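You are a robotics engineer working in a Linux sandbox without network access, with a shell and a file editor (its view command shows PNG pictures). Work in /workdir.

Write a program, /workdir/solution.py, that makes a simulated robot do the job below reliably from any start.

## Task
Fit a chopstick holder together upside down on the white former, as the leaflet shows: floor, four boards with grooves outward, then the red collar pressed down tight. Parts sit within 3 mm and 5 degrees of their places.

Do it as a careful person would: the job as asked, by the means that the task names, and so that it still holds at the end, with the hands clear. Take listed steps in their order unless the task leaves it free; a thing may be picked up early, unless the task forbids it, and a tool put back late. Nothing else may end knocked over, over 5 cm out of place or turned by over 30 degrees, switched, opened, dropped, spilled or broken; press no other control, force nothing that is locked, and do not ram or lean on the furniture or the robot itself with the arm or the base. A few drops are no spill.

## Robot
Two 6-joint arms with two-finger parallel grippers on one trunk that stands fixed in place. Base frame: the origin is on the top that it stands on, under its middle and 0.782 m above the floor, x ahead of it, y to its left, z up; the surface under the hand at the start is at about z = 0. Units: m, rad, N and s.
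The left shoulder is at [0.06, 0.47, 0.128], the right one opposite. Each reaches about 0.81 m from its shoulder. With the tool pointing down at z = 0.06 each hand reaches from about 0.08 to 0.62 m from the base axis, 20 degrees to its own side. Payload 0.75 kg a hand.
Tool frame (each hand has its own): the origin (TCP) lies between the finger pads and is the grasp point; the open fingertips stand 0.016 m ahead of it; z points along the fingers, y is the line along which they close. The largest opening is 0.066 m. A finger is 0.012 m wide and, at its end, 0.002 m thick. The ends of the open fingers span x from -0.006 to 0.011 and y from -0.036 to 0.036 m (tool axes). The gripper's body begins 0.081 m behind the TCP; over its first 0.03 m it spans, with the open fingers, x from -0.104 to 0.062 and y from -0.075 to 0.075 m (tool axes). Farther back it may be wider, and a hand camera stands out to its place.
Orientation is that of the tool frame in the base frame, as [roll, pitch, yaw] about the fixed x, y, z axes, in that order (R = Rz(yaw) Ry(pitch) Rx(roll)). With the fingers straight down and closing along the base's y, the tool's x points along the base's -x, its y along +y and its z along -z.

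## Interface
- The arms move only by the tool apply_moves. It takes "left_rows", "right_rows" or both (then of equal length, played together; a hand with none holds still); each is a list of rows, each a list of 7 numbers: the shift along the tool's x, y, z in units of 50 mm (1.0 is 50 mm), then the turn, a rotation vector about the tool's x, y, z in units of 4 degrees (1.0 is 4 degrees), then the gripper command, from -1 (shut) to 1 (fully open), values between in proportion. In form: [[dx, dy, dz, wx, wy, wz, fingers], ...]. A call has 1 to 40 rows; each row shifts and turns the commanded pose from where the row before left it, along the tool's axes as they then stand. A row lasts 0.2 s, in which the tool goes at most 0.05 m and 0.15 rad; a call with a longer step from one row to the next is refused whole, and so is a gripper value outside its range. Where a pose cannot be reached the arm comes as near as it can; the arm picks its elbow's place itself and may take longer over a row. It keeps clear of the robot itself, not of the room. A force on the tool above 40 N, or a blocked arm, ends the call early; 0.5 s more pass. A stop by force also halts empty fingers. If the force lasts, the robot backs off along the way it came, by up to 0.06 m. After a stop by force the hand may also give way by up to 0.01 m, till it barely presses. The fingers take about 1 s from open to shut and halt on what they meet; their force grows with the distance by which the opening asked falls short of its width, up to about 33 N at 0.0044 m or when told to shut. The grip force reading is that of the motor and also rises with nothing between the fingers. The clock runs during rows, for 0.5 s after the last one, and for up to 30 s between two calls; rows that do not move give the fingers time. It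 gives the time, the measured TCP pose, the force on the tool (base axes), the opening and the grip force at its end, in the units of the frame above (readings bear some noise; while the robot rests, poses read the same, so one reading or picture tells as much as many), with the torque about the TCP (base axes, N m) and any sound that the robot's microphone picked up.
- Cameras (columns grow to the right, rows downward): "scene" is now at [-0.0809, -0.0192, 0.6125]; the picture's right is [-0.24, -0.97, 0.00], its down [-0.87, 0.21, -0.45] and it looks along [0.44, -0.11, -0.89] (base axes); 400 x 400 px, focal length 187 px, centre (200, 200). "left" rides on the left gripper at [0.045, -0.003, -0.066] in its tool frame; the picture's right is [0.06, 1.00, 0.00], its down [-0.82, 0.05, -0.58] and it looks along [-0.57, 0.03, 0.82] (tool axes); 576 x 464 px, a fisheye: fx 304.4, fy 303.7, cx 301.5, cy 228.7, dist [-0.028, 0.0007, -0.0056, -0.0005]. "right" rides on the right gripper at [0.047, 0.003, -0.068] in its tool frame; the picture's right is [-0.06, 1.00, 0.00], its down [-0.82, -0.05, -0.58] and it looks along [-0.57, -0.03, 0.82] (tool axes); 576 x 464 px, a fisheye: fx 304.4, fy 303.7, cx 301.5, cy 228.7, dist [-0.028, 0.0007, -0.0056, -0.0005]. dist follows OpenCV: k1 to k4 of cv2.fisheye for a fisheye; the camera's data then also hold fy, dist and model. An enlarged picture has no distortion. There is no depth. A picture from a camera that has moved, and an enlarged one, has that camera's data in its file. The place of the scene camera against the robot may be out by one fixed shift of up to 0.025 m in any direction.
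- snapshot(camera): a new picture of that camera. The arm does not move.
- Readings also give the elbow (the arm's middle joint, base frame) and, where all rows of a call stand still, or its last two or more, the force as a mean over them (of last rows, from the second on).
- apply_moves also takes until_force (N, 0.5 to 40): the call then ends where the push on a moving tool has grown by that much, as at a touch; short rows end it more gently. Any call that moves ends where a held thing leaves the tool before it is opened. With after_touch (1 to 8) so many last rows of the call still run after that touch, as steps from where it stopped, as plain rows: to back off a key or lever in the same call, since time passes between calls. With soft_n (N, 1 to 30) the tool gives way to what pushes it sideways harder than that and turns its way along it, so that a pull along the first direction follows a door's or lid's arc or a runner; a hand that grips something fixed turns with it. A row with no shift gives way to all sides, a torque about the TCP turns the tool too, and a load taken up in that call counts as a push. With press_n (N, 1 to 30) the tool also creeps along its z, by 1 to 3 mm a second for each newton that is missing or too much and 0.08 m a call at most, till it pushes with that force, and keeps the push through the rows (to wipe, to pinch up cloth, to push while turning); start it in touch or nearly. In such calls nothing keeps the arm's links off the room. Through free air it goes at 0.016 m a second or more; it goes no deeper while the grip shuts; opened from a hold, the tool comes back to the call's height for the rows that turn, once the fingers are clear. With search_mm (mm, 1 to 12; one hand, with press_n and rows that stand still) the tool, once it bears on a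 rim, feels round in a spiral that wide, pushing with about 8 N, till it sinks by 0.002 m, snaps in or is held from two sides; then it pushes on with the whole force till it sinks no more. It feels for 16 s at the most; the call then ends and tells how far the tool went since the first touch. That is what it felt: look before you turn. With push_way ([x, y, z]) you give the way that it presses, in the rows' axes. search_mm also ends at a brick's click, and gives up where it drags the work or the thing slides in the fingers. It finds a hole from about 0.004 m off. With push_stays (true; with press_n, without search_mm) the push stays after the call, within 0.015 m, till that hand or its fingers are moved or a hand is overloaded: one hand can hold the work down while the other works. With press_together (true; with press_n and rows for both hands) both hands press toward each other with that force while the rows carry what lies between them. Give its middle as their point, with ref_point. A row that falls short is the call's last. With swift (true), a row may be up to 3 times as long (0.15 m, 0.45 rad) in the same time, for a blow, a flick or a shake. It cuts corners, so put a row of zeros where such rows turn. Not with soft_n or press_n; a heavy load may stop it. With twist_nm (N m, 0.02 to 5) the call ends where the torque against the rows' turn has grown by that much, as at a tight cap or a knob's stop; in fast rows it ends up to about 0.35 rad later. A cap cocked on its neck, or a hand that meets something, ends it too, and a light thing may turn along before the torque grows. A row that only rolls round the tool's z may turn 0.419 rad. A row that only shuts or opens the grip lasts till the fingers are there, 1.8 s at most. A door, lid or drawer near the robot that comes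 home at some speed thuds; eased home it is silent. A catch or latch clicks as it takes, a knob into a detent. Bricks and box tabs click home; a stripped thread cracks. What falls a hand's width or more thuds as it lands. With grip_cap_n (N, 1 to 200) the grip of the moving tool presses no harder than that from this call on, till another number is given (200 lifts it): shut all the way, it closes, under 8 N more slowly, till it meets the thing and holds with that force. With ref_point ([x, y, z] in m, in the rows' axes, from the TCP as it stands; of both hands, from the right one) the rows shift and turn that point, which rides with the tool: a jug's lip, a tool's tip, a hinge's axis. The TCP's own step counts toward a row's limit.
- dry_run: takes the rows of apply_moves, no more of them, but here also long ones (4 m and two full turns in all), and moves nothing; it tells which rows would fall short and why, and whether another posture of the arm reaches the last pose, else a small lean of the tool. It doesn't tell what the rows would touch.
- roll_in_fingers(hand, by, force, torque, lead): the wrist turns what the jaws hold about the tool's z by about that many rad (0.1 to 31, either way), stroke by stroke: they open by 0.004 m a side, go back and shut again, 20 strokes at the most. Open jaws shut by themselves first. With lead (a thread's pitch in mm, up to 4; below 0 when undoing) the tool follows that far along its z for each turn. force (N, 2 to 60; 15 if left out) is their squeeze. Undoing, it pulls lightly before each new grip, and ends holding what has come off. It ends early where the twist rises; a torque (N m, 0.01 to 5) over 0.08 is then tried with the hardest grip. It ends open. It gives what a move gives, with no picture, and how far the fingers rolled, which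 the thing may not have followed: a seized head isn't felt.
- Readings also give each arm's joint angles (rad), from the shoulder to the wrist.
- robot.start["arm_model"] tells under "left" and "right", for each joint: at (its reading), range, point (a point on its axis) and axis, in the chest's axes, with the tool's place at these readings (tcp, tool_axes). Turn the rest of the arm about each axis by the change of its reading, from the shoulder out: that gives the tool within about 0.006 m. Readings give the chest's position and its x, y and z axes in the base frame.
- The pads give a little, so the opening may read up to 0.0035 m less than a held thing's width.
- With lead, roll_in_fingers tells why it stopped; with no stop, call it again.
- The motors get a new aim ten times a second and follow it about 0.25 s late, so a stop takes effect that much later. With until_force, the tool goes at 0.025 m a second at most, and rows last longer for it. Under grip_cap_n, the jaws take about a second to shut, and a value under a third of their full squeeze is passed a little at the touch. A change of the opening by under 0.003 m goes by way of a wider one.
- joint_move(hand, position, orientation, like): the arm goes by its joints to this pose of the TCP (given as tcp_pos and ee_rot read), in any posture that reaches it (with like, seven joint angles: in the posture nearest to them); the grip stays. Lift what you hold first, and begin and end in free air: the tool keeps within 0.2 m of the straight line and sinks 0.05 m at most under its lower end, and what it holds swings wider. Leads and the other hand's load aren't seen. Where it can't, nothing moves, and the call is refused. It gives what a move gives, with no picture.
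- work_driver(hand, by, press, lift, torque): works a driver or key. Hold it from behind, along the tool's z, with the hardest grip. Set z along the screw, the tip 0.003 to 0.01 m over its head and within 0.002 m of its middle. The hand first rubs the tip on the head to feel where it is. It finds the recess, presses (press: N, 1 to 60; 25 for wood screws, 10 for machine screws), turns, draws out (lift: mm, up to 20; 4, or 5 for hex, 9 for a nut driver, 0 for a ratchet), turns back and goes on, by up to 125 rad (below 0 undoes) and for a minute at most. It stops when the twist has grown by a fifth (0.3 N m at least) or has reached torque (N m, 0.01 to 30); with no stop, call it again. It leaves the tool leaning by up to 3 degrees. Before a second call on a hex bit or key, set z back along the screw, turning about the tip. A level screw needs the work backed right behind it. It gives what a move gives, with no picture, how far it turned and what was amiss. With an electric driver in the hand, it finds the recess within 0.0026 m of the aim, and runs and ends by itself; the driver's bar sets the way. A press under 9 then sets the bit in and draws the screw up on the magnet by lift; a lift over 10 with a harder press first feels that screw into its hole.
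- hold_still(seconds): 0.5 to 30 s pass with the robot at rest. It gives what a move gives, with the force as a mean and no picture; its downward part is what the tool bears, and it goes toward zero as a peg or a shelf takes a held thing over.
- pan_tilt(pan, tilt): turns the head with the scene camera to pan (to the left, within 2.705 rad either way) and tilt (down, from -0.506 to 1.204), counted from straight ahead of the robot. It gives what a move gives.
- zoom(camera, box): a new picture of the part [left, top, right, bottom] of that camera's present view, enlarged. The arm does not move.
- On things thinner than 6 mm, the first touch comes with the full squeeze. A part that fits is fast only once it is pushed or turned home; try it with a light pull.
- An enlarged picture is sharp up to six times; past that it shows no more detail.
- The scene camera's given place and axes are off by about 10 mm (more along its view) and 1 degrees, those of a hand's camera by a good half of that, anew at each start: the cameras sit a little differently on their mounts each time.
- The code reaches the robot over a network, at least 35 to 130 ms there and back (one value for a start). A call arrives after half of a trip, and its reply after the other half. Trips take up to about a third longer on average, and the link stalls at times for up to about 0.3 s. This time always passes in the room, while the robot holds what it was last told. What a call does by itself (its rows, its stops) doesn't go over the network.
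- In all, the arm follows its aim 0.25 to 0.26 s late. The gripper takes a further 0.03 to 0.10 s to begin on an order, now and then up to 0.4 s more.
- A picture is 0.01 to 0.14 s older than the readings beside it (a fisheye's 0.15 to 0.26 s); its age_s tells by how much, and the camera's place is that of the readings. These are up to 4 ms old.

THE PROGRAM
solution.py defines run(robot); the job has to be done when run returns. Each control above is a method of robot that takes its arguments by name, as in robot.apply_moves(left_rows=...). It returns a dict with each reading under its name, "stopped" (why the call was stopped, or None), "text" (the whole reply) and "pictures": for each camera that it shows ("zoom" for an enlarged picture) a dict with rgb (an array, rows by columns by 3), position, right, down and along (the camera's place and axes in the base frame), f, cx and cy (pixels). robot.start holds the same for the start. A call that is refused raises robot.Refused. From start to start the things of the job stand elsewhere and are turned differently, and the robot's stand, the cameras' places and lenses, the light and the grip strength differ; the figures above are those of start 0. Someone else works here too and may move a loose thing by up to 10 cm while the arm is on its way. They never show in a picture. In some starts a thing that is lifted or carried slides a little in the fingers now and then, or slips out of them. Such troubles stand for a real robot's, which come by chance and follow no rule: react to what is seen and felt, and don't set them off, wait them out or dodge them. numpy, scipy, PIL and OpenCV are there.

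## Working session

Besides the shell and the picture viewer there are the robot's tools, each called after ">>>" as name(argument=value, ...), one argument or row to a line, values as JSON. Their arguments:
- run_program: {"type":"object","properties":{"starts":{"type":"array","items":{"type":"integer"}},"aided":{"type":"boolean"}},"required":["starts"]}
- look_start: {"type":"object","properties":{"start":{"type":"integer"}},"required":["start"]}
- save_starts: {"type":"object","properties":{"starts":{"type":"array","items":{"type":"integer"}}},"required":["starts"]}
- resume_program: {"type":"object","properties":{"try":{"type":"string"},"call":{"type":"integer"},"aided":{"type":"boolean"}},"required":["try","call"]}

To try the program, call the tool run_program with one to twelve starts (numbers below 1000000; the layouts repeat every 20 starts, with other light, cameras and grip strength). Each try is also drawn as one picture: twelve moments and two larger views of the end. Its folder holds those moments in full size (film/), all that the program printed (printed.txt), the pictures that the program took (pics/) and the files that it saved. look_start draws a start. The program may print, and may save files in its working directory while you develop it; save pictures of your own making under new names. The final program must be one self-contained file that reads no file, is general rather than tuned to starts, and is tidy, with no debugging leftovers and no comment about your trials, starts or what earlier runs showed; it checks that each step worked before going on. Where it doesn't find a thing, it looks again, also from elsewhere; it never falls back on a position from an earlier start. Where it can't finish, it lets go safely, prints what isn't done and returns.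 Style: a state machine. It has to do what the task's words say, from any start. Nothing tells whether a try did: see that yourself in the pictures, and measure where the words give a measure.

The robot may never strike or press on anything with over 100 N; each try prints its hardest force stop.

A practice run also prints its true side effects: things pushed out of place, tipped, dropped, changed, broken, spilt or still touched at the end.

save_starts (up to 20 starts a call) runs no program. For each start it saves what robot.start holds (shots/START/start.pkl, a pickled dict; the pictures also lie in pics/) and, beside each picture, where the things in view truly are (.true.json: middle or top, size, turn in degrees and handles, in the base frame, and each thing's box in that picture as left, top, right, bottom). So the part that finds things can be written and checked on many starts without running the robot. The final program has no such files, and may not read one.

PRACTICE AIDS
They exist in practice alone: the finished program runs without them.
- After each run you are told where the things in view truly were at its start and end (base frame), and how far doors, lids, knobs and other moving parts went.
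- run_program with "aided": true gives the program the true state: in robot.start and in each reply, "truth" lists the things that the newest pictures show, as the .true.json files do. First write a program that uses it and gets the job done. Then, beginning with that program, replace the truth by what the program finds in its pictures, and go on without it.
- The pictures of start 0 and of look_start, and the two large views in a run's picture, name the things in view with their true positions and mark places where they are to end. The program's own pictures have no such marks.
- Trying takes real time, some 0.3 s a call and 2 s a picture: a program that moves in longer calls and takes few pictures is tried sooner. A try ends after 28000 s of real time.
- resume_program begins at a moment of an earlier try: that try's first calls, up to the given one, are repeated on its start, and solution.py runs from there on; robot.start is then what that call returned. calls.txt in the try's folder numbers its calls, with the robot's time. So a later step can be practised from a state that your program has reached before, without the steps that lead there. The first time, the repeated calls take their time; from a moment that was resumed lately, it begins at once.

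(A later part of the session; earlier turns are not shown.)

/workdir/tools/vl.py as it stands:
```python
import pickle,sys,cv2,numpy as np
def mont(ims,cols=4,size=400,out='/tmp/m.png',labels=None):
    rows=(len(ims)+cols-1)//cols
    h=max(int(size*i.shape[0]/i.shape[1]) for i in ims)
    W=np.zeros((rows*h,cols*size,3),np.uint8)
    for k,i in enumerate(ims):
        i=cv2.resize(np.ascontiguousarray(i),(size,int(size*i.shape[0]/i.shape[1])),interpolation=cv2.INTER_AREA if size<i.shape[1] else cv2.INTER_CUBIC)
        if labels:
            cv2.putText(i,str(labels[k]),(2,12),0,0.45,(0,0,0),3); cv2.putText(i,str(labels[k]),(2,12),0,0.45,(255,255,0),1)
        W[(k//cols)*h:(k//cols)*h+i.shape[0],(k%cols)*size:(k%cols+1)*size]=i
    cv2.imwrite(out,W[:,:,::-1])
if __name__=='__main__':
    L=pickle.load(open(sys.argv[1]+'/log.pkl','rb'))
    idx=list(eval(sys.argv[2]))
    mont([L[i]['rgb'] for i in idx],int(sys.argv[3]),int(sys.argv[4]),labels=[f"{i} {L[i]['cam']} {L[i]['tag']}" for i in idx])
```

```bash
cd /workdir; sed -n 450,890p src/70_job.py
```

```text
        stand_off, way = self.stand_off(part, hold), self.way_out(arm, part, hold)
        for _ in range(3):
            goal = stand_off @ T @ hold.tool
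            arm.move(shift(*way * max(0, (arm.pose - goal)[:3, 3] @ way)) @ goal, goal, step=12 * MM)
            arm.settle(goal)
            T = self.sight(arm, shape, T, spread(2, 1.5), others).pose
            if arm.off(stand_off @ T @ hold.tool, [FINGERTIP]) < 2 * MM:
                break
        for allowed in (3.5, 8 if part.odd else 3.5):
            arm.move(T @ hold.tool, step=(3 if part.odd else 6) * MM)
            arm.settle(T @ hold.tool, tries=4)
            T = self.sight(arm, shape, T, spread(2, 1.5), others).pose
            if apart(arm.pose, T @ hold.tool) < allowed * MM:
                break
        else:
            raise Trouble("the fingers did not get round the part")
        in_hand = inv(arm.pose) @ T
        arm.grip(0)
        if not -4.5 * MM < arm.opening - hold.width < 2.5 * MM:
            arm.grip(min(arm.opening + 6 * MM, WIDEST))
            arm.move(stand_off @ T @ hold.tool, step=6 * MM)
            raise Trouble("the fingers did not shut on the part")
        arm.load = Load(shape, hold, in_hand, T)

    @staticmethod
    def let_go(arm):
        arm.grip(arm.load.hold.opening)
        arm.load = None
        arm.rise(0.03, 8 * MM)

    def withdraw(self, arm):
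        """Open the hand and take it away from a board that the other one holds."""
        arm.load = None
        arm.grip(WIDEST)
        arm.move(arm.pose @ shift(z=-0.05), step=10 * MM)
        arm.move(shift(y=0.08 if arm is self.left else -0.08, z=0.04) @ arm.pose)
        self.park(arm)

    def transport(self, arm, T):
        """Carry an upright load straight to a pose where the way is free, else over the top."""
        load, goal, others = arm.load, arm.holding(T), self.obstacles()
        way = arm.line(arm.pose, goal, 0.02)
        if tilt_of(arm.load_pose) < 20 * DEG and all(
                min(HAND.gap(P, others), load.shape.gap(P @ load.in_hand, others)) > 10 * MM for P in way):
            arm.take_aim()
            arm.move(*way)
        else:
            arm.travel(goal)

    def align(self, arm, place, points):
        """Bring the load to a place in the former's frame by sight; returns the former as last seen."""
        former = self.locate(arm)
        for allowed in (0.9, 1.1, 1.4, 1.8, 2.2):
            arm.bring(former @ place, points)
            former = self.locate(arm)
            if arm.off(arm.holding(former @ place), apply(arm.load.in_hand, points)) < allowed * MM:
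                return former
        raise Trouble("the part would not line up with its place")

    def set_upright(self, arm, place):
        """Stand the board on the former's plate and let go once it is seen to be down and plumb."""
        miss = np.ones(6)
        for slack in (1, 1, 1.3, 1.6, 2):
            if miss[2] > 3 * MM:
                former = self.align(arm, place @ shift(0.5 * MM, 0, 0.014), BOARD_ENDS)
            else:
                arm.bring(former @ place @ shift(z=0.004), BOARD_ENDS)
            arm.carry(former @ place @ shift(-0.3 * MM, 0, -1.5 * MM), step=2 * MM)
            former = self.locate(arm)
            miss = to_twist(inv(former @ place) @ arm.load_pose)
            if (np.abs(miss) < slack * spread([2, 1.2, 1.5], [1, 0.9, 2])).all():
                seen = inv(former) @ arm.load_pose
                self.let_go(arm)
                return seen
        raise Trouble("the board would not stand")

    def next_for_load(self, arm):
        if not arm.load.hold.can_place:
            return State.HAND_OVER
        return {FLOOR: State.PLACE_FLOOR, COLLAR: State.PLACE_COLLAR}.get(arm.load.shape, State.PLACE_BOARD)

    # ------------------------------------------------------------ the states

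    def calibrate(self):
        rig, calibration = self.rig, self.rig.calibration
        fit = self.find_former()
        if not self.calibrated:
            calibration.set_former(self.former)
            rig.learn("former", fit)
        for arm in (arm for arm in (self.right, self.left) if arm not in self.calibrated):
            self.park(self.other(arm))
            count = 0
            for distance, yaw, lean, side in CALIBRATION_VIEWS[arm.name]:
                goal = arm.raised(shift(*apply(self.former, (0, 0, 0.08))) @ turn("z", yaw * DEG)
                                  @ turn("x", side * DEG) @ turn("y", -lean * DEG) @ DOWN
                                  @ shift(0.04, 0, -distance))
                if not arm.reaches(goal):
                    continue
                arm.travel(goal)
                fingers = finger_shape(arm.opening)
                view = rig.look(arm.name, np.r_[apply(self.former, FORMER.points),
                                                apply(goal, fingers.points)], 0.12)
                if count < 2:
                    fit = view.find(fingers, rig.tool_in(view), spread(7, 1))
                    if fit.support > 0.75:
                        rig.learn("fingers", fit)
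                rig.mask_fingers(view)
                guesses = view.scan(FORMER, np.eye(4), yaw_of(self.former) + np.arange(-12, 13, 6) * DEG, 2)
                fit = best(view.find(FORMER, T, spread(7, [3, 3, 4])) for T in guesses + [self.former])
                if fit.support > 0.75:
                    rig.learn("former", fit)
                    self.former, count = calibration.former, count + 1
            if count < 2:
                raise Trouble(f"the {arm.name} hand's camera does not see the former")
            self.calibrated.add(arm)
        return State.SURVEY

    def survey(self):
        """Find the loose parts; if one that is needed next is missing, look for it from near by."""
        needed = [step.kind for step in self.steps if step.seen is None]
        self.park(*self.arms)
        self.last_views = [self.rig.look("scene", spot, 0.31) for spot in BENCH_SPOTS]
        self.first_views = self.first_views or self.last_views
        self.loose = []
        if FLOOR_KIND in needed:
            self.search_former_top()
        for kind, view in product(dict.fromkeys(needed), self.last_views):
            if len(self.found(kind)) < needed.count(kind):
                self.search_trays(kind, view)
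        if len(self.found(needed[0])) < needed.count(needed[0]):
            self.search_bench(needed[0])
        if not self.found(needed[0]):
            self.doubted, self.dropped = [], False
            raise Trouble(f"the {self.step.name} is not to be seen", weight=5)
        return State.PICK

    def pick(self):
        parts = self.found(self.step.kind)
        if not parts:
            return State.SURVEY
        parts = [part for part in parts if part.odd] or parts
        way = self.way_to_take(parts)
        hopeless = way and parts[0].odd and len(self.failed + self.pushed) > 1 and any(self.failures(*way))
        if not way or hopeless and any(self.ways_to_push(parts[0])):
            return State.PUSH_FREE
        part, hold, T = way
        arm, others = self.rig.arms[hold.hand], self.obstacles(part)
        self.failed.append(T @ hold.tool)
        self.park(self.other(arm))
        part.pose, self.lost_at = T, T[:2, 3]
        self.doubted.append(T)
        as_expected = self.hover(arm, part, hold, others)
        self.doubted = []
        if not as_expected:
            return State.PICK
        self.take(arm, part, hold, others)
        self.loose.remove(part)
        self.failed, self.pushed, self.retries = [], [], 0
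        arm.rise(0.045, 8 * MM)
        self.measure_load(arm)
        return self.next_for_load(arm)

    def push_free(self):
        """Tip or slide a part that no hand can grip toward open space, with shut fingertips."""
        part = max(self.found(self.step.kind), key=lambda part: part.odd)
        if not part.odd:
            view = self.close_view(apply(part.pose, part.kind.shape.middle), UP)
            if not view or view.find(part.kind.shape, part.pose, spread(7, 4), self.obstacles(part)).support < 0.62:
                self.doubted.append(part.pose)
                raise Trouble("the part is not where it was")
        ways = list(self.ways_to_push(part))
        if not ways:
            raise Trouble(f"no hand can get at the {self.step.name}", weight=4)
        _, push, arm, begin, end = max(ways, key=lambda way: way[0])
        self.failed = []
        self.pushed.append(push)
        self.park(self.other(arm))
        arm.grip(0.5 * MM)
        arm.travel(shift(z=0.025) @ begin)
        arm.settle(shift(z=0.025) @ begin)
        arm.move(begin, end, step=4 * MM)
        raise Trouble(f"the {self.step.name} could not be gripped and was pushed aside")

    def hand_over(self):
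        """Pass a board that cannot be placed as it is held to the other hand."""
        giver, taker = self.arms if self.left.load else self.arms[::-1]
        kind = self.step.kind
        for _ in range(3):
            held = replace(giver.load.hold, tool=inv(giver.load.in_hand))
            stage, hold = self.exchange(kind, held, self.obstacles()) or (None, None)
            if not hold and held.can_place:
                return State.PLACE_BOARD
            if not hold:
                self.put_down(giver)
                raise Trouble("there is no room to pass the board on")
            if alike(giver.load_pose, stage) and tilt_of(inv(stage) @ giver.load_pose) < 3 * DEG:
                break
            self.transport(giver, stage)
            self.measure_load(giver)
        part = Loose(kind, giver.load_pose, not hold.can_place)
        others = [(finger_shape(giver.opening), giver.pose)]
        if not self.hover(taker, part, hold, others):
            raise Trouble("the board's grooves are on its other side")
        self.take(taker, part, hold, others)
        self.withdraw(giver)
        self.measure_load(taker)
        if taker is self.left and self.retries:
            self.retries = 0
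            return State.REVIEW
        return self.next_for_load(taker)

    def place_floor(self):
        arm, step = self.right, self.step
        arm.travel(arm.holding(self.former @ shift(z=0.03) @ step.seat))
        former = self.align(arm, shift(z=0.009) @ step.seat, [(0, 0, 0)])
        fingertips = apply(inv(arm.load.in_hand), finger_shape(0).pieces[0])[:, 2].min()
        arm.carry(former @ shift(z=max(0, 0.5 * MM - fingertips)) @ step.seat, step=3 * MM)
        seen = inv(self.locate(arm)) @ arm.load_pose
        if norm(seen[:2, 3]) > 1.8 * MM:
            raise Trouble("the floor's hole is not over the pin")
        self.let_go(arm)
        step.seen = step.seat
        return State.REVIEW

    def place_board(self):
        """Carry the board round the former to its side and stand it in the slot."""
        arm, step = self.right, self.step
        held = inv(self.former) @ arm.load_pose
        begin, end = ((np.arctan2(T[1, 3], T[0, 3]) - np.pi / 4) % (2 * np.pi) + np.pi / 4
                      for T in (held, step.seat))
        begin = np.clip(begin, 80 * DEG, 380 * DEG)
        orbit = [self.former @ beside_former(azimuth, 0.095, 0.05) @ turn("y", -14 * DEG)
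                 for azimuth in np.linspace(begin, end, int(abs(begin - end) / 0.22) + 2)]
        place = beside_former(end, 32.7 * MM) @ turn("y", -0.6 * DEG)
        entry = shift(*orbit[0][:3, 3]) @ turn("z", yaw_of(arm.load_pose))
        if norm(held[:2, 3]) > 0.08:
            self.transport(arm, entry)
        arm.carry(entry, *orbit)
        self.measure_load(arm)
        arm.carry(self.former @ place @ shift(0.012, 0, 0.024), step=10 * MM)
        step.seen = self.set_upright(arm, place)
        for board in self.boards:
            board.pushes = 0
        return State.REVIEW

    def place_collar(self):
        """Slide the collar down over the boards; its dipped side first draws in any that stand off."""
        arm, step = self.right, self.collar
        x, y = sum(board.seat[:2, 0] * board.stands_off for board in self.boards)

        def at(offset, z, dip):
            return (shift(x * offset * MM, y * offset * MM, z * MM)
                    @ from_twist(np.array([0, 0, 0, -y, x, 0]) * dip * DEG) @ pose(step.seat[:3, :3]))

        arm.travel(arm.holding(self.former @ at(0, 158, 0)))
        former = self.align(arm, at(6, 148, 9), [(0, 0, 0)])
        arm.bring(former @ at(6, 135, 9), [(0, 0, 0)])
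        arm.carry(former @ at(-1.5, 135, 9), former @ at(-1.5, 128, 4), step=2 * MM)
        for place in (at(-1, 122, 0), at(0, 110, 0), at(0, 85, 0), at(0, 68, 0)):
            arm.carry(former @ place, step=3 * MM)
            former = self.locate(arm)
            seen = inv(former) @ arm.load_pose
            if seen[2, 3] > place[2, 3] + 5 * MM or tilt_of(seen) > 5 * DEG:
                self.put_down(arm)
                raise Trouble("the collar caught on a board")
        arm.carry(former @ shift(z=2 * MM) @ step.seat, step=2 * MM)
        self.let_go(arm)
        step.seen = step.seat
        return State.REVIEW

    def review(self):
        """Look down on the former and see where each part is; that decides what comes next."""
        unseen = [step for step in self.steps
                  if step.seen is not None or step.went_missing or step is self.step and self.dropped]
        if self.floor in unseen and self.boards[0] in unseen:
            unseen.remove(self.floor)
        for eye in REVIEW_EYES:
            view = self.view_from(self.right, apply(self.former, eye), apply(self.former, square(58, 130)))
            fit = view and view.find(FORMER, self.former, spread([1.2, 1.2, 0.5], [0.2, 0.2, 0.6]),
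                                     self.assembly()[1:])
            if not fit or fit.support < 0.45:
                raise Trouble("the former is not where it was")
            self.former_seen = fit.pose if apart(fit.pose, self.former) < 4 * MM else self.former
            unseen = [step for step in unseen if not self.sees_in_place(view, step)]
            if not unseen:
                break
        self.dropped = self.dropped and bool(unseen)
        for step in (step for step in unseen if step.seen is not None):
            step.seen, step.went_missing, step.pushes = None, True, 0
            self.dropped, self.lost_at = True, self.former[:2, 3]
        if self.collar.seen is None and self.board_to_lean():
            return State.LEAN_BOARD
        if self.left.load:
            return State.HAND_OVER
        return State.SURVEY if unseen else State.PICK if self.step else State.GAUGE_COLLAR

    def sees_in_place(self, view, step):
        """Note the part's pose if the picture shows it in its place, or so that a push gets it there."""
        shape, seat = step.kind.shape, self.former_seen @ step.seat
        others = self.assembly(self.former_seen, but=step)
        if step.kind.is_board:
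            fit = best(view.find(shape, seat @ turn("y", lean * DEG), spread([0.4, 1.5, 1], [0.5, 2, 0.7]),
                                 others, (0, 0, 0)) for lean in (0, 3, 9, 15, 21))
        elif step is self.collar:
            fit = best(view.find(shape, shift(z=z * MM) @ seat, spread([0.7, 0.7, 4], 2), others) for z in (0, 10))
        else:
            fit = view.find(shape, seat, spread([0.8, 0.8, 1.5], 3), others)
        miss = to_twist(inv(seat) @ fit.pose)
        limits = spread([3, 3, 20], 8) if step is self.collar else spread(3, [4, 25 if step.kind.is_board else 4, 4])
        if fit.support < 0.62 or not self.is_coloured(step.kind, fit) or (np.abs(miss) > limits).any():
            return False
        step.seen = step.seat @ from_twist(miss)
        return True

    def board_to_lean(self):
        """A board that stands off, wide ones first; one that keeps standing upright is left to the collar."""
        for board, opposite in zip(self.boards[::-1], (self.boards[k] for k in (2, 3, 0, 1))):
            if board.stands_off and board.pushes < (8 if board.miss[4] > 4.5 * DEG or opposite.stands_off else 3):
                return board
        return None

    def lean_board(self):
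        """Push the board against the former with shut fingertips, and leave it slowly."""
        arm, board = self.right, self.board_to_lean()
        board.pushes += 1

        def at(lean):
            edge = apply(self.former_seen @ board.seat @ turn("y", lean), (BOARD_THICKNESS / 2, 0, 0.109))
            return shift(*edge) @ turn("z", yaw_of(self.former @ board.seat)) @ fingers_at((10.2, 0, -8), 0)

        lean = board.miss[4]
        arm.grip(0.5 * MM)
        arm.travel(at(lean + 5 * DEG))
        arm.settle(at(lean + 5 * DEG), within=1 * MM)
        arm.move(*map(at, np.linspace(lean + 2 * DEG, -0.8 * DEG, 4)), step=1 * MM, rest=2)
        arm.move(at(1.3 * DEG), step=0.25 * MM)
        arm.move(at(5 * DEG), step=0.7 * MM)
        arm.move(shift(z=0.04) @ at(8 * DEG))
        return State.REVIEW

    def gauge_collar(self):
        """Measure the collar's height from the side; it is pressed till it is tight."""
        arm, collar, seen = self.right, self.collar, []
        for azimuth in (250, 270, 290):
            goal = self.former @ turn("z", azimuth * DEG) @ fingers_at((130, 0, 155), 35)
            if not arm.reaches(goal):
                continue
            arm.travel(goal)
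            view = self.hand_view(arm, apply(self.former, FORMER.points), 0.03)
            former = view.find(FORMER, self.former, spread(2, [0.4, 0.4, 0.6]), self.assembly()[1:])
            fit = view.find(COLLAR, former.pose @ collar.seat, spread([0.01, 0.01, 4], 1.5),
                            self.assembly(former.pose, but=collar))
            if min(former.support, fit.support) > 0.6:
                seen.append(to_twist(inv(former.pose @ collar.seat) @ fit.pose))
        if not seen:
            raise Trouble("the collar is not to be seen from the side")
        collar.seen = collar.seat @ from_twist(np.median(seen, axis=0))
        tight = collar.pushes > 0 and collar.miss[2] < 0.5 * MM
        return State.FINISH if tight or collar.pushes == len(PRESS_FORCES) else State.PRESS_COLLAR

    def press_collar(self):
        """Straddle the boards and press on both sides of the collar, while the head watches it sink."""
        arm, collar = self.right, self.collar
        seat = self.former @ collar.seat
        most_force = PRESS_FORCES[collar.pushes] if collar.miss[2] > 0 else LIGHT_PRESS
        touch = (self.former @ shift(z=collar.seen[2, 3] + COLLAR_HEIGHT)
                 @ turn("z", (270, 180)[collar.pushes % 2] * DEG) @ fingers_at((0, 0, 0), 0))
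        others = self.assembly(but=collar) + [(HAND, shift(z=z) @ touch) for z in (0, 0.02)]
        stroke = max(np.clip(collar.miss[2] - 0.1 * MM, 0.3 * MM, 0.7 * MM), collar.miss[2] - 1 * MM)
        collar.pushes += 1

        def height():
            view = self.rig.look("scene", apply(seat, COLLAR.points), 0.02)
            return apply(view.find(COLLAR, seat, spread([0.01, 0.01, 4], 1.5), others).pose, COLLAR.middle)[2]

        arm.travel(shift(z=0.06) @ touch)
        arm.settle(shift(z=0.06) @ touch)
        arm.move(shift(z=0.016) @ touch, step=6 * MM, rest=8)
        idle, tight = arm.reading("ft_force")[2], height() - stroke
        arm.move(shift(z=0.006) @ touch, step=3 * MM)
        for _ in range(50):
            arm.send([shift(z=-0.8 * MM) @ arm.aim], rest=4)
            if height() < tight or arm.reading("ft_force")[2] - idle > most_force:
                break
        arm.move(shift(z=0.07) @ touch, step=6 * MM)
        return State.REVIEW

    def recover(self):
        """Find out what the hands still hold, get them into free air, and go on from there."""
        for arm in self.arms:
            if arm.has_lost_load:
                self.lost_at = apply(arm.load_pose, arm.load.shape.middle)[:2]
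                arm.load, self.dropped = None, True
        self.retries += 1
        for arm, other in (self.arms, self.arms[::-1]):
            if other.load and apart(arm.pose, other.pose) < 0.12:
                self.withdraw(arm)
        for arm in sorted(self.arms, key=lambda arm: -arm.pose[2, 3]):
            if not arm.load:
                self.park(arm)
                arm.grip(WIDEST)
        if len(self.calibrated) < 2:
            return State.CALIBRATE
        for arm in (arm for arm in self.arms if arm.load):
            if self.retries > (4 if self.step.kind.is_board else 2):
                self.put_down(arm)
                break
            arm.rise(0.03, 5 * MM)
            self.measure_load(arm)
            return State.HAND_OVER if self.step.kind.is_board and self.retries > 1 else self.next_for_load(arm)
        with suppress(Trouble):
            self.find_former()
        self.loose = []
        return State.REVIEW

    def put_down(self, arm):
        """Put the load back where it was taken; a board that was passed over goes on the ledge."""
        load = arm.load
        self.retries = 0
        place = load.origin
        if arm is self.right and load.shape in (NARROW, WIDE) and tilt_of(place) < 30 * DEG:
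            place = self.former @ beside_former(-np.pi / 2, 57 * MM)
        arm.travel(arm.holding(shift(z=0.03) @ place))
        arm.bring(shift(z=0.022) @ place, [(0, 0, 0)])
        arm.carry(place, step=4 * MM)
        self.let_go(arm)

    def finish(self):
        for arm in (self.right, self.left):
            for action in (self.put_down, self.let_go, self.park, self.park):
                try:
                    if arm.load or action == self.park:
                        action(arm)
                except self.faults as trouble:
                    print(f"Trouble while clearing the {arm.name} hand: {trouble}")
        undone = [step.name for step in self.steps if not step.seated]
        print(f"Not in place: {', '.join(undone)}." if undone else "The holder is fitted together.")


def run(robot):
    Job(robot).run()
```

```bash
cd /workdir; cat dev/mkres2.py; cat dev/hooks.py; cat dev/cap.py; cat dev/lib.py; ls runs | tail -30; ls runs/053_start828
```

```text
"""mkres2.py RUN PIC NDONE : stub that restores a run's state before the pick whose hover picture is PIC -> /tmp/res.py"""
import sys; sys.path.insert(0,'/workdir/dev')
from lib import *
whites={c:[] for c in ('left','right','scene')}
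for e in load(sys.argv[1]):
    fs=[f for f in e['fits'] if f['shape']=='FORMER' and f['support']>.75 and e['tag']=='calibrate']
    if fs:
        f=max(fs,key=lambda f:f['support']); v=view_of(e); v.pose=f['pose']; w=np.median(v.colours(apply(f['pose']@f['in_camera'],circle(15,114))),axis=0); whites[e['cam']].append((w/w.mean()).tolist())
e=pickle.load(open('/workdir/runs/%s/views.pkl'%sys.argv[1],'rb'))[int(sys.argv[2])]
f=e['fits'][0]; T=f['pose']@f['in_camera']
stands=', '.join(f"({n}, np.array({P.tolist()}))" for n,P in f['others'] if n in('RACK','PEDESTAL'))
open('/tmp/res.py','w').write(f'''

def _restore(self):
    c=self.rig.calibration; self.rig.tag='resume'
    c.mounts={{k:np.array(v) for k,v in { {k:v.tolist() for k,v in e['mounts'].items()} }.items()}}
    c.x=np.array({e['x'].tolist()}); self.former=self.former_seen=np.array({e['former'].tolist()})
    self.calibrated=set(self.arms); self.rig.whites={whites}
    for s in self.steps[:{sys.argv[3]}]: s.seen=s.seat
    self.stands=[{stands}]
    self.loose=[Loose(self.step.kind,np.array({T.tolist()}),True)]
    {sys.argv[4] if len(sys.argv)>4 else ''}
    return State.PICK
Job.calibrate=_restore
MOST_TROUBLES=4
Job.place_board=lambda self: State.FINISH
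Job.finish=lambda self: None
_ri=Rig.__init__
def _ri2(self,robot):
    for c in ('left','right','scene'): robot.start['pictures'].update(robot.snapshot(camera=c)['pictures'])
    _ri(self,robot)
Rig.__init__=_ri2
''')


# ---- development hooks
import pickle as _pk, time as _tm
np.set_printoptions(suppress=True, linewidth=200, precision=2)
_LOG=[]; _MOVES=[]; _TRUTH=[]
def sh(T):
    v=to_twist(T); return '['+' '.join('%.1f'%a for a in v[:3]*1e3)+' | '+' '.join('%.1f'%a for a in np.degrees(v[3:]))+']'
def _name(shape):
    return next((k for k,v in globals().items() if v is shape),'fingers')
_look=Rig.look
def _look2(self,camera,*a,**k):
    v=_look(self,camera,*a,**k); v.n=len(_LOG)
    _LOG.append(dict(truth=_TRUTH[-1],cam=camera,call=self.robot._n,f=v.f,cx=v.centre[0]+.5,cy=v.centre[1]+.5,pose=v.pose.copy(),joints=v.joints,fits=[],tag=getattr(self,'tag',''),x=self.calibration.x.copy(),mounts=self.calibration.mounts,former=self.calibration.former,
       state={k:w for k,w in self.state.items() if k not in('pictures','text')}))
    return v
Rig.look=_look2
_find=View.find
def _find2(self,shape,expected,sigma,others=(),pivot=None,**k):
    f=_find(self,shape,expected,sigma,others,pivot,**k)
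    _LOG[self.n]['fits'].append(dict(shape=_name(shape),expected=expected,sigma=sigma,others=[(_name(s),T) for s,T in others],pivot=pivot,pose=self.pose.copy(),in_camera=f.in_camera,support=f.support,information=f.information,mask=np.packbits(self.masked)))
    print('    . pic',self.n,self.camera,_name(shape),'sup %.2f'%f.support,'d',sh(inv(expected)@f.pose))
    return f
View.find=_find2
_send=Arm.send
def _send2(self,*a,**k):
    q0=self.joints; a0=self.linkage.joints(self.aim)
    try: r=_send(self,*a,**k)
    except Trouble:
        print('    ! call',self.rig.robot._n,self.name,'at',sh(self.pose),[l for l in self.rig.state['text'].split('\n') if not l.startswith(('t:','left_','right_','chest','head'))]); raise
    st=self.rig.state
    if self.rig.tag=='press_collar': print('    press z %.1f aim %.1f'%(apply(self.pose,FINGERTIP)[2]*1e3,(self.aim[2,3]-self.read_pose()[2,3])*1e3),self.reading('ft_force'),self.opening)
    _MOVES.append(dict(hand=self.name,call=self.rig.robot._n,q0=q0,a0=a0,aims=np.array([self.linkage.joints(T) for T in a[0]]),a1=self.linkage.joints(self.aim),q1=self.joints,force=self.reading('ft_force'),opening=self.opening,tag=getattr(self.rig,'tag','')))
    extra=[l for l in st['text'].split('\n') if not any(l.startswith(w) for w in('t:','left_','right_','chest','head','left joints','right joints','stops so far'))]
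    if r or extra: print('    ! call',self.rig.robot._n,self.name,r,extra)
    return r
Arm.send=_send2
_settle=Arm.settle
def _settle2(self,goal,points=(FINGERTIP,),*a,**k):
    n=self.rig.robot._n; o=self.off(goal,points); r=_settle(self,goal,points,*a,**k)
    print('    ~ settle',self.name,'%.1f -> %.1f in %d'%(o*1e3,self.off(goal,points)*1e3,self.rig.robot._n-n),'call',self.rig.robot._n); return r
Arm.settle=_settle2
_grip=Arm.grip
def _grip2(self,*a,**k):
    T=self.pose; r=_grip(self,*a,**k)
    print('    # grip',self.name,'%.1f'%(self.opening*1e3),'F',self.reading('grasp_force'),'moved',sh(inv(T)@self.pose),'call',self.rig.robot._n); return r
Arm.grip=_grip2
def _wrap_state(name):
    f=getattr(Job,name)
    def g(self):
        self.rig.tag=name; print('>>',name,self.step.name if self.step else '','call',self.rig.robot._n,'pic',len(_LOG),'t',self.rig.state['t'])
        try: return f(self)
        finally:
            if name=='review': print('   REVIEW',' '.join('[%.1f %.1f %.1f|%.1f %.1f %.1f]'%(*(s.miss[:3]*1e3),*np.degrees(s.miss[3:])) for s in self.steps if s.seen is not None))
            if name=='gauge_collar': print('   GAUGE centre %.2f'%(apply(self.collar.seen,COLLAR.middle)[2]*1e3),np.degrees(self.collar.miss[3:]),[t.get('centre') for t in _TRUTH[-1] if 'collar' in t['name']])
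            if name=='survey': print('   LOOSE',[(_name(p.kind.shape),sh(p.pose),bool(p.odd)) for p in self.loose])
    setattr(Job,name,g)
for _s in State:
    _wrap_state(_s.name.lower())
_ml=Job.measure_load
def _ml2(self,arm,*a):
    A=arm.load.in_hand; _ml(self,arm,*a); B=arm.load.in_hand
    d=apply(inv(B),FINGERTIP)-apply(inv(A),FINGERTIP); r=to_twist(inv(A)@B)[3:]
    if norm(d)>2.5e-3 or norm(r)>2.5*DEG: print('   SLID',_name(arm.load.shape),'pic',len(_LOG)-1,d*1e3,np.degrees(r),'tips now',apply(inv(B),FINGERTIP)*1e3)
Job.measure_load=_ml2
_loc=Job.locate
def _loc2(self,arm):
    F=_loc(self,arm); print('    = held vs seat',sh(inv(F@self.step.seat)@arm.load_pose),arm.reading('ft_force')); return F
Job.locate=_loc2
_run=run
def run(robot):
    t=_tm.process_time()
    z=robot.zoom
    def zoom(**k):
        r=z(**k); _TRUTH.append(r.get('truth') or []); return r
    robot.zoom=zoom
    import sys; sys.stdout=open('out.txt','w',buffering=1)
    try: _run(robot)
    finally:
        _pk.dump(_LOG,open('views.pkl','wb')); _pk.dump(_MOVES,open('moves.pkl','wb')); print('cpu %.0f s, %d pictures'%(_tm.process_time()-t,len(_LOG)))

MOST_STATES=12
MOST_TROUBLES=1
_sv=Job.survey
def _sv2(self):
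    if self.dropped: return State.FINISH
    return _sv(self)
Job.survey=_sv2
import sys,glob,pickle,time,json
sys.path[:0]=['/workdir/tools']
from vl import mont
for _f in sorted(glob.glob('/workdir/src/[0-9]*.py')): exec(compile(open(_f).read(),_f,'exec'))
np.set_printoptions(suppress=True,linewidth=200,precision=2)
def sh(T):
    v=to_twist(T); return ' '.join('%7.2f'%a for a in np.r_[v[:3]*1e3,np.degrees(v[3:])])
def camT(p):
    R=np.c_[p['right'],p['down'],p['along']]; u,_,v=np.linalg.svd(R); return pose(u@v,p['position'])
def toolT(st,h): return pose(Rotation.from_euler('xyz',st[h+'_ee_rot']).as_matrix(),st[h+'_tcp_pos'])
def draw(view,shape,Tc,others=(),im=None,s=2,col=(0,255,0),most=200):
    if im is None: im=cv2.resize(view.rgb,None,fx=s,fy=s,interpolation=cv2.INTER_CUBIC)
    u=view.pixels(apply(Tc,shape.points[view.visible(shape,Tc,others,most)]))
    for q in u: cv2.circle(im,tuple(int(x) for x in np.round(((q+.5)*s-.5)*8)),8*s,col,-1,cv2.LINE_AA,3)
    return im
def fit_geometry(build,g,views,Ts,fixed=(),reaches=(8,6,5,4,3,3,2),extra=None):
    """build(**g mm) -> (edges, lines, pieces)"""
    names=[k for k in g if k not in fixed]; g=dict(g)
    for r in reaches:
        S=Shape(*build(**g)); E=np.array(list(build(**g)[0])+list(build(**g)[1]),float)
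        s=norm(S.points-E[S.owner,0],axis=1)/norm(E[S.owner,1]-E[S.owner,0],axis=1)
        dP=[]
        for k in names:
            b=build(**{**g,k:g[k]+1e-3}); d=(np.array(list(b[0])+list(b[1]),float)-E)/1e-3
            dP.append(d[S.owner,0]*(1-s[:,None])+d[S.owner,1]*s[:,None])
        dP=np.array(dP); A=[];y=[];w=[]
        for i,(v,T) in enumerate(zip(views,Ts)):
            idx=v.visible(S,T,(),500); u,n,_=v.normals(T,S.points[idx],S.ways[idx]); o,c=v.edge_offsets(u,n,S.dark[idx],r)
            J=v.jacobian(T,S.points[idx],n); a=np.zeros((len(idx),len(names)+6*len(views)))
            a[:,:len(names)]=np.einsum('kij,ij->ik',dP[:,idx],J[:,:3]); a[:,len(names)+6*i:len(names)+6*i+6]=J*[1e-3,1e-3,1e-3,.02,.02,.02]
            A.append(a);y.append(o);w.append(np.clip(c/.025-.4,0,1))
        A=np.vstack(A);y=np.concatenate(y);w=np.concatenate(w); x=np.zeros(A.shape[1])
        for _ in range(10):
            W=w/(1+((y-A@x)/(r/3))**2); x=np.linalg.solve(A.T@(A*W[:,None])+np.eye(len(x))*.3,A.T@(W*y))
        for k,d in zip(names,x): g[k]+=d
        Ts=[T@from_twist(x[len(names)+6*i:len(names)+6*i+6]*[1e-3,1e-3,1e-3,.02,.02,.02]) for i,T in enumerate(Ts)]
    print({k:round(float(v),2) for k,v in g.items()},'med',np.median(abs(y-A@x)[w>.5]).round(2))
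    return g,Ts
from PIL import Image
def load(run):
    run=run if run.startswith("/") else "/workdir/runs/"+run.replace("runs/","")
    log=pickle.load(open(run+'/views.pkl','rb')); fs=sorted(glob.glob(run+'/pics/*_zoom.png'),key=lambda f:int(f.split('/')[-1].split('_')[0]))
    for e,f in zip(log,fs): e['file']=f
    return log
def view_of(e):
    rgb=np.array(Image.open(e['file']).convert('RGB')) if 'png' not in e else cv2.imdecode(e['png'],1)
    return View(dict(rgb=rgb,f=e['f'],cx=e['cx'],cy=e['cy']),e['pose'],e['cam'],e['joints'])
049_start805
049_start806
049_start807
049_start808
049_start809
049_start810
049_start811
050_start812
050_start813
050_start814
050_start815
050_start816
050_start817
050_start818
050_start819
051_start236
052_start820
052_start821
052_start822
052_start823
052_start824
052_start825
052_start826
052_start827
052_start828
052_start829
052_start830
052_start831
053_start820
053_start828
calls.txt
film
film.png
moves.pkl
out.txt
pics
printed.txt
solution.py
views.pkl
```

```bash
cd /workdir; sed -n 1,368p src/30_vision.py
```

```text
# ---------------------------------------------------------------- fitting edge models to pictures

def half_spaces(corners):
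    return np.unique(np.round(ConvexHull(corners).equations, 8), axis=0)


class Shape:
    """A thing's edges and dark lines as sample points, and its volume as convex pieces."""

    def __init__(self, edges, lines=(), pieces=(), spacing=2 * MM):
        points, ways, dark, owner = [], [], [], []
        for k, (a, b) in enumerate(np.array(list(edges) + list(lines), float)):
            count = max(1, round(norm(b - a) / spacing))
            for s in (np.arange(count) + 0.5) / count:
                points.append(a + s * (b - a))
                ways.append((b - a) / count)
                dark.append(k >= len(edges))
                owner.append(k)
        self.points, self.ways = np.array(points), np.array(ways)
        self.dark, self.owner = np.array(dark), np.array(owner)
        self.pieces = [np.array(p, float) for p in pieces]
        self.planes = [half_spaces(p) for p in self.pieces]
        self.middle = (self.points.min(0) + self.points.max(0)) / 2
        self.thin_axis = np.ptp(self.points, axis=0).argmin()
        self.area = np.sort(np.ptp(self.points, axis=0))[1:].prod()

    def hides(self, points, eye, margin=-0.2 * MM):
        """Which of the points (in this shape's frame) the shape covers, seen from the eye."""
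        hidden = np.zeros(len(points), bool)
        for planes in self.planes:
            a = points @ planes[:, :3].T + planes[:, 3] - margin
            b = planes[:, :3] @ eye + planes[:, 3] - margin
            t = a / np.where(a == b, 1e-12, a - b)
            enter = np.where((a > 0) & (b <= 0), t, 0).max(1)
            leave = np.where((a <= 0) & (b > 0), t, 1).min(1)
            hidden |= ~((a > 0) & (b > 0)).any(1) & (enter < leave)
        return hidden

    def distance(self, points):
        """About how near the nearest of the points (in this shape's frame) comes; below 0 inside."""
        return min((planes[:, :3] @ points.T + planes[:, 3:]).max(0).min() for planes in self.planes)

    def gap(self, T, others):
        """The room between this shape, at this pose, and the nearest of the (shape, pose) pairs."""
        return min(min(self.distance(apply(inv(T) @ P, other.points)),
                       other.distance(apply(inv(P) @ T, self.points))) for other, P in others)


class Fit:
    """Where a shape was found: its pose, the share of its edges that match, and the pose's weight."""

    def __init__(self, view, in_camera, support, information, shown):
        self.view, self.in_camera = view, in_camera
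        self.support, self.information, self.shown = support, information, shown

    @property
    def pose(self):
        return self.view.pose @ self.in_camera


def best(fits):
    return max(fits, key=lambda fit: fit.support)


class View:
    """A pinhole picture with the camera's pose and colour cast."""

    BINS = 8

    def __init__(self, picture, camera_pose, camera="scene", joints=None, cast=1.0):
        self.camera, self.joints, self.cast = camera, joints, cast
        self.rgb = np.asarray(picture["rgb"], np.uint8)
        self.f = picture["f"]
        self.centre = np.array([picture["cx"], picture["cy"]]) - 0.5
        self.pose = camera_pose
        self.size = np.array(self.rgb.shape[1::-1])
        self.smooth = cv2.GaussianBlur(self.rgb.astype(np.float32), (0, 0), 1.0)
        blacked_out = cv2.blur(self.smooth.max(2), (25, 25)) < 7
        self.masked = cv2.dilate(blacked_out.astype(np.uint8), np.ones((45, 45)))
        self._edges = None
        self._maps = {}

    def pixels(self, in_camera):
        return in_camera[..., :2] / np.maximum(in_camera[..., 2:], 1e-3) * self.f + self.centre

    def project(self, points):
        return self.pixels(apply(inv(self.pose), points))

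    def on_level(self, pixels, z):
        """The points at height z that the pixels show."""
        pixels = np.atleast_2d(pixels)
        rays = np.c_[(pixels - self.centre) / self.f, np.ones(len(pixels))] @ self.pose[:3, :3].T
        return self.pose[:3, 3] + rays * (z - self.pose[2, 3]) / np.minimum(rays[:, 2:], -1e-3)

    def mask(self, corners, margin=5):
        """Leave out the part of the picture that a convex body covers."""
        hull = cv2.convexHull(np.clip(self.project(corners), -3e4, 3e4).astype(np.int32))
        cv2.fillConvexPoly(self.masked, hull, 1)
        cv2.polylines(self.masked, [hull], True, 1, 2 * margin)
        self._edges, self._maps = None, {}

    def free(self, pixels):
        inside = ((pixels > 4) & (pixels < self.size - 5)).all(-1)
        u = np.clip(pixels, 0, self.size - 1).astype(int)
        return inside & (self.masked[u[..., 1], u[..., 0]] == 0)

    def colours(self, points):
        """Red, green and blue at these points, without the camera's cast."""
        u = np.clip(self.project(points).round(), 0, self.size - 1).astype(int)
        return (self.smooth[u[:, 1], u[:, 0]] + 1) / self.cast

    def edges(self):
        """For each edge direction, how strong an edge lies at each pixel (half size)."""
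        if self._edges is None:
            tone = np.log(self.smooth + 30)
            gx, gy = cv2.Sobel(tone, -1, 1, 0), cv2.Sobel(tone, -1, 0, 1)
            xx, yy, xy = (cv2.GaussianBlur(cv2.transform(a, np.ones((1, 3))), (0, 0), 1.0)[::2, ::2]
                          for a in (gx * gx, gy * gy, gx * gy))
            power = np.hypot(xx - yy, 2 * xy)
            angle = 0.5 * np.arctan2(2 * xy, xx - yy)
            strength = power / (0.7 * cv2.dilate(power, np.ones((3, 3))) + 0.3 * power
                                + max(8 * np.median(power), 0.01))
            self._edges = []
            for k in range(self.BINS):
                off = np.abs(wrap(angle - k * np.pi / self.BINS, np.pi))
                layer = (strength * np.clip((26 * DEG - off) / (12 * DEG), 0, 1)).astype(np.float32)
                layer[self.masked[::2, ::2] > 0] = 0.2
                layer[[0, -1]] = layer[:, [0, -1]] = 0.2
                self._edges.append(layer)
        return self._edges

    def ignore_edges_of(self, earlier):
        """Search only among the edges that an earlier picture from the same place does not have."""
        self._edges = [np.maximum(new - 1.5 * cv2.dilate(old, np.ones((3, 3))), 0)
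                       for new, old in zip(self.edges(), earlier.edges())]
        self._maps = {}

    def edge_maps(self, reach):
        """For each edge direction, how strong an edge lies within reach of a pixel (half size)."""
        if reach not in self._maps:
            width = 2 * int(reach / 4) + 1
            self._maps[reach] = np.array([
                cv2.GaussianBlur(cv2.dilate(layer, np.ones((width, width))), (0, 0), reach / 4)
                for layer in self.edges()])
        return self._maps[reach]

    def normals(self, T, points, ways):
        u = self.pixels(apply(T, points))
        along = self.pixels(apply(T, points + ways)) - u
        length = np.maximum(norm(along, axis=1), 1e-6)
        return u, np.c_[-along[:, 1], along[:, 0]] / length[:, None], length

    def jacobian(self, T, points, normals):
        """How far each point moves across its edge, in pixels, for a twist of the shape."""
        c = apply(T, points)
        g = np.c_[normals, -(normals * c[:, :2]).sum(1) / c[:, 2]] * self.f / c[:, 2:] @ T[:3, :3]
        return np.c_[g, np.cross(points, g)]

    def visible(self, shape, T, others, most, anywhere=False):
        """Indices of about evenly spaced sample points that the camera can see."""
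        eye = inv(T)[:3, 3]
        u, _, length = self.normals(T, shape.points, shape.ways)
        index = np.flatnonzero(self.free(u) | anywhere)
        index = index[~shape.hides(shape.points[index], eye)]
        for other, other_pose in others:
            M = inv(other_pose) @ self.pose @ T
            index = index[~other.hides(apply(M, shape.points[index]), apply(M, eye), 0.0)]
        run = np.cumsum(length[index])
        if len(index) == 0:
            return index
        marks = np.linspace(0, run[-1], int(min(most, run[-1] / 4)) + 2)[1:-1]
        return index[np.unique(np.searchsorted(run, marks))]

    def search(self, shape, T, sigma, pivot, others):
        """Random search, coarse to fine, for the poses whose edges lie best on the picture's."""
        index = self.visible(shape, T, others, 130)
        if len(index) < 12:
            return []
        rng = np.random.default_rng(0)
        T = T @ shift(*pivot)
        points, ways = shape.points[index] - pivot, shape.ways[index]
        J = self.jacobian(T, points, self.normals(T, points, ways)[1]) * sigma
        gain, axes = np.linalg.eigh(J.T @ J / len(J))
        gain = np.maximum(gain, 0)
        both = np.r_[points, points + ways].T.astype(np.float32)

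        def score(x, reach):
            R = T[:3, :3] @ Rotation.from_rotvec(x[:, 3:] * sigma[3:]).as_matrix()
            c = (R.reshape(-1, 3).astype(np.float32) @ both).reshape(len(x), 3, -1)
            c += apply(T, x[:, :3] * sigma[:3])[:, :, None].astype(np.float32)
            p = c[:, :2] * (np.float32(self.f / 2) / np.maximum(c[:, 2:], np.float32(1e-3)))
            u, along = p[..., :len(points)], p[..., len(points):] - p[..., :len(points)]
            k = np.rint(np.arctan2(along[:, 0], -along[:, 1]) * (self.BINS / np.pi)).astype(np.int32)
            maps = self.edge_maps(reach)
            col = np.clip(u[:, 0] + np.float32(self.centre[0] / 2 + 0.5), 0, maps.shape[2] - 1)
            row = np.clip(u[:, 1] + np.float32(self.centre[1] / 2 + 0.5), 0, maps.shape[1] - 1)
            hits = maps[k % self.BINS, row.astype(np.int32), col.astype(np.int32)]
            return hits.mean(1) - 0.003 * (x ** 2).sum(1)

        reaches = [r for r in (24, 16, 10) if r < 0.6 * np.sqrt(gain.sum())] + [6, 6, 4, 3, 2]
        count = int(np.clip(40 * np.prod(np.sqrt(1 + 6 * gain / reaches[0] ** 2)), 600, 8000))
        x = rng.normal(size=(count, 6))
        x[0] = 0
        merit = score(x, reaches[0])
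        for reach, keep in zip(reaches, np.geomspace(60, 6, len(reaches)).astype(int)):
            x = x[np.argsort(-merit)[:keep]]
            for size in (0.3, 0.15):
                steps = rng.normal(size=(keep, 24, 6)) / np.sqrt(4 + gain / (size * reach) ** 2) @ axes.T
                steps[:, 0] = 0
                tried = x[:, None] + steps
                merits = score(tried.reshape(-1, 6), reach).reshape(keep, -1)
                x, merit = tried[np.arange(keep), merits.argmax(1)], merits.max(1)
        return [T @ from_twist(v * sigma) @ shift(*-pivot) for v in x[np.argsort(-merit)[:3]]]

    def edge_offsets(self, u, normals, dark, reach):
        """The distance from each pixel, across its edge, to the likeliest edge, and its contrast."""
        k = np.arange(-reach - 4, reach + 5, dtype=np.float32)
        along = np.c_[normals[:, 1], -normals[:, 0]]
        profile = 0
        for side in (-3, -1.5, 0, 1.5, 3):
            grid = ((u + side * along)[:, None] + normals[:, None] * k[:, None]).astype(np.float32)
            profile = profile + cv2.remap(self.smooth, grid, None, cv2.INTER_LINEAR,
                                          borderMode=cv2.BORDER_REPLICATE) / 5
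        grey = profile.mean(2)
        step = norm(profile[:, 4:-2] - profile[:, 2:-4], axis=2)
        dip = np.maximum((grey[:, 6:] + grey[:, :-6]) / 2 - grey[:, 3:-3], 0)
        g = np.where(dark[:, None], 1.5 * dip, step)
        a, b, c = g[:, :-2], g[:, 1:-1], g[:, 2:]
        contrast = b / (grey[:, 4:-4] + 30)
        liking = contrast / (contrast + 0.06) * np.exp(-0.5 * (k[4:-4] / reach / 0.7) ** 2)
        liking = liking * ((b >= a) & (b >= c))
        best = np.arange(len(u)), liking.argmax(1)
        a, b, c = a[best], b[best], c[best]
        offsets = k[4:-4][best[1]] + np.clip((a - c) / np.minimum(2 * (a - 2 * b + c), -1e-6), -1, 1)
        return offsets, contrast[best] * (liking[best] > 0)

    def refine(self, shape, T, expected, sigma, pivot, others):
        """Robust least squares on sub-pixel edges."""
        to_pivot = np.eye(6)
        to_pivot[:3, 3:] = np.cross(pivot, np.eye(3))
        prior = to_pivot / sigma[:, None]
        for reach, scale in ((5, 2.0), (4, 1.4), (3, 1.0), (3, 0.8), (3, 0.8)):
            index = self.visible(shape, T, others, 400)
            if len(index) < 12:
                return Fit(self, T, 0.0, np.zeros((6, 6)), 0.0)
            points = shape.points[index]
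            u, normals, _ = self.normals(T, points, shape.ways[index])
            offsets, contrast = self.edge_offsets(u, normals, shape.dark[index], reach)
            trust = np.clip(contrast / 0.025 - 0.4, 0, 1)
            J = self.jacobian(T, points, normals)
            away = to_twist(shift(*-pivot) @ inv(expected) @ T @ shift(*pivot)) / sigma
            step = np.zeros(6)
            for _ in range(4):
                weight = trust / (1 + ((offsets - J @ step) / scale) ** 2) ** 2
                information = J.T @ (J * weight[:, None]) / 2
                step = np.linalg.solve(information + prior.T @ prior,
                                       J.T @ (weight * offsets) / 2 - prior.T @ away)
            T = T @ from_twist(step)
        support = np.mean(trust * np.exp(-0.5 * (offsets - J @ step) ** 2))
        area = cv2.contourArea(cv2.convexHull(u.astype(np.float32))) * (apply(T, shape.middle)[2] / self.f) ** 2
        return Fit(self, T, support, information, area / shape.area)

    def find(self, shape, expected, sigma, others=(), pivot=None):
        """Fit the shape near its expected pose; others are (shape, pose) that may cover it."""
        pivot = shape.middle if pivot is None else np.array(pivot, float)
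        expected = inv(self.pose) @ expected
        starts = self.search(shape, expected, sigma, pivot, others) + [expected]
        return best(self.refine(shape, T, expected, sigma, pivot, others) for T in starts)

    def shows_lines(self, shape, T, others=()):
        """Whether the shape's dark lines are where this pose has them."""
        T = inv(self.pose) @ T
        index = self.visible(shape, T, others, 400)
        index = index[shape.dark[index]]
        if len(index) == 0:
            return False
        u, normals, _ = self.normals(T, shape.points[index], shape.ways[index])
        offsets, contrast = self.edge_offsets(u, normals, shape.dark[index], 3)
        return np.mean((contrast > 0.08) & (np.abs(offsets) < 2)) > 0.5

    def scan(self, shape, resting, yaws, count=4, step=5 * MM):
        """Likely poses of a shape that rests anywhere in the picture, at any of these yaws."""
        found = []
        tile = self.size[0] / 3
        for corner in np.ndindex(3, 3):
            level = apply(resting, shape.middle)
            middle = self.on_level((np.array(corner) + 0.5) * tile, level[2])[0]
            pitch = step * self.f / norm(middle - self.pose[:3, 3])
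            if pitch < 1.5:
                continue
            grid = np.mgrid[0:tile:pitch, 0:tile:pitch].reshape(2, -1).T + np.array(corner) * tile
            spots = self.on_level(grid, level[2])
            moves = ((spots - middle) @ self.pose[:3, :3]).astype(np.float32)
            maps = self.edge_maps(min((4, 6, 10, 16, 24), key=lambda reach: abs(reach - 1.4 * pitch)))
            for yaw in yaws:
                turned = turn("z", yaw) @ shift(*-level) @ resting
                T = inv(self.pose) @ shift(*middle) @ turned
                index = self.visible(shape, T, (), 70, anywhere=True)
                u, normals, _ = self.normals(T, shape.points[index], shape.ways[index])
                if len(index) < 12 or np.linalg.eigvalsh(np.cov(u.T))[0] < (1.3 * pitch) ** 2:
                    continue
                k = np.rint(np.arctan2(normals[:, 1], normals[:, 0]) * self.BINS / np.pi).astype(int)
                u = self.pixels(apply(T, shape.points[index]).astype(np.float32) + moves[:, None])
                u = np.clip(u / 2 + 0.5, 0, maps.shape[1] - 1).astype(np.int32)
                merit = maps[k % self.BINS, u[..., 1], u[..., 0]].sum(1) / max(len(index), 30)
                found += [(merit[i], spots[i], shift(*spots[i]) @ turned) for i in np.argsort(-merit)[:12]]
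        kept = []
        for _, spot, T in sorted(found, key=lambda entry: -entry[0]):
            if len(kept) < count and all(norm(spot - other) > 25 * MM for other, _ in kept):
                kept.append((spot, T))
        return [T for _, T in kept]

    def templates(self, shape):
        """A flat shape seen from all sides: its turn in the camera's axes, and edge points and ways."""
        faces = [turn("y", side * np.pi / 2) for side in (1, -1)] if shape.dark.any() else [np.eye(4)]
        aspects = [turn("x", slant * DEG) @ turn("z", side) @ face for face in faces
                   for slant in (0, 25, 40, 52, 62, 70)
                   for side in np.linspace(0, 2 * np.pi, 1 + int(0.3 * slant), endpoint=False)]
        turns, points, ways = [], [], []
        for aspect in aspects:
            index = np.resize(self.visible(shape, shift(z=0.4) @ aspect @ shift(*-shape.middle), (), 56, True), 56)
            for spin in np.arange(0, 360, 9) * DEG:
                turns.append((turn("z", spin) @ aspect)[:3, :3])
                points.append((shape.points[index] - shape.middle) @ turns[-1].T)
                ways.append(shape.ways[index] @ turns[-1].T)
        return np.array(turns), np.array(points), np.array(ways)

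    def sweep(self, shape, count=30, step=5 * MM):
        """Likely poses of a shape that lies, stands or leans anywhere on the bench, as (worth, pose)."""
        turns, points, ways = self.templates(shape)
        breadth = np.linalg.det(points[..., :2].swapaxes(1, 2) @ points[..., :2]) ** 0.1
        found, tile = [], self.size[0] / 5
        for corner in np.ndindex(5, 5):
            middle = (np.array(corner) + 0.5) * tile
            toward = self.turned_toward(middle)
            up = self.pose[2, :3] @ toward
            if up[2] > -0.4:
                continue
            distances = (0.008 - (points @ up).min(1) - self.pose[2, 3]) / up[2]
            placed = points + distances[:, None, None] * (0, 0, 1)
            u = self.pixels(placed @ toward.T)
            along = self.pixels((placed + ways) @ toward.T) - u
            k = np.rint(np.arctan2(along[..., 0], -along[..., 1]) * self.BINS / np.pi).astype(int)
            pitch = step * self.f / distances.mean()
            maps = self.edge_maps(min((4, 6, 10, 16, 24), key=lambda reach: abs(reach - 1.4 * pitch)))
            pad = maps.shape[1]
            maps = np.pad((200 * maps).astype(np.uint8), ((0, 0), (pad, pad), (pad, pad)))
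            spots = np.mgrid[0:tile:pitch, 0:tile:pitch].reshape(2, -1).T + np.array(corner) * tile
            bases = (np.rint(spots / 2).astype(int) + pad) @ (1, 3 * pad)
            offsets = np.rint((u - middle) / 2).astype(int) @ (1, 3 * pad) + k % self.BINS * maps[0].size
            merit = sum(maps.take(column[:, None] + bases).astype(np.uint16) for column in offsets.T)
            worth = (merit.max(1) - merit.mean() / 2) * breadth
            for i in np.argsort(worth)[-60:]:
                T = pose(self.turned_toward(spots[merit[i].argmax()])) @ pose(turns[i], (0, 0, distances[i]))
                found.append((worth[i], self.pose @ T))
        kept = []
        for worth, T in sorted(found, key=lambda entry: -entry[0]):
            near = [P for _, P in kept if apart(P, T) < 25 * MM]
            if len(kept) < count and len(near) < 6 and all(angle_between(P, T) > 25 * DEG for P in near):
                kept.append((worth, T))
        return [(worth, T @ shift(*-shape.middle)) for worth, T in kept]

    def turned_toward(self, pixel):
        """The camera's axes, turned so as to look through this pixel."""
        x, y = (pixel - self.centre) / self.f
        return (turn("y", np.arctan(x)) @ turn("x", -np.arctan2(y, np.hypot(x, 1))))[:3, :3]
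```

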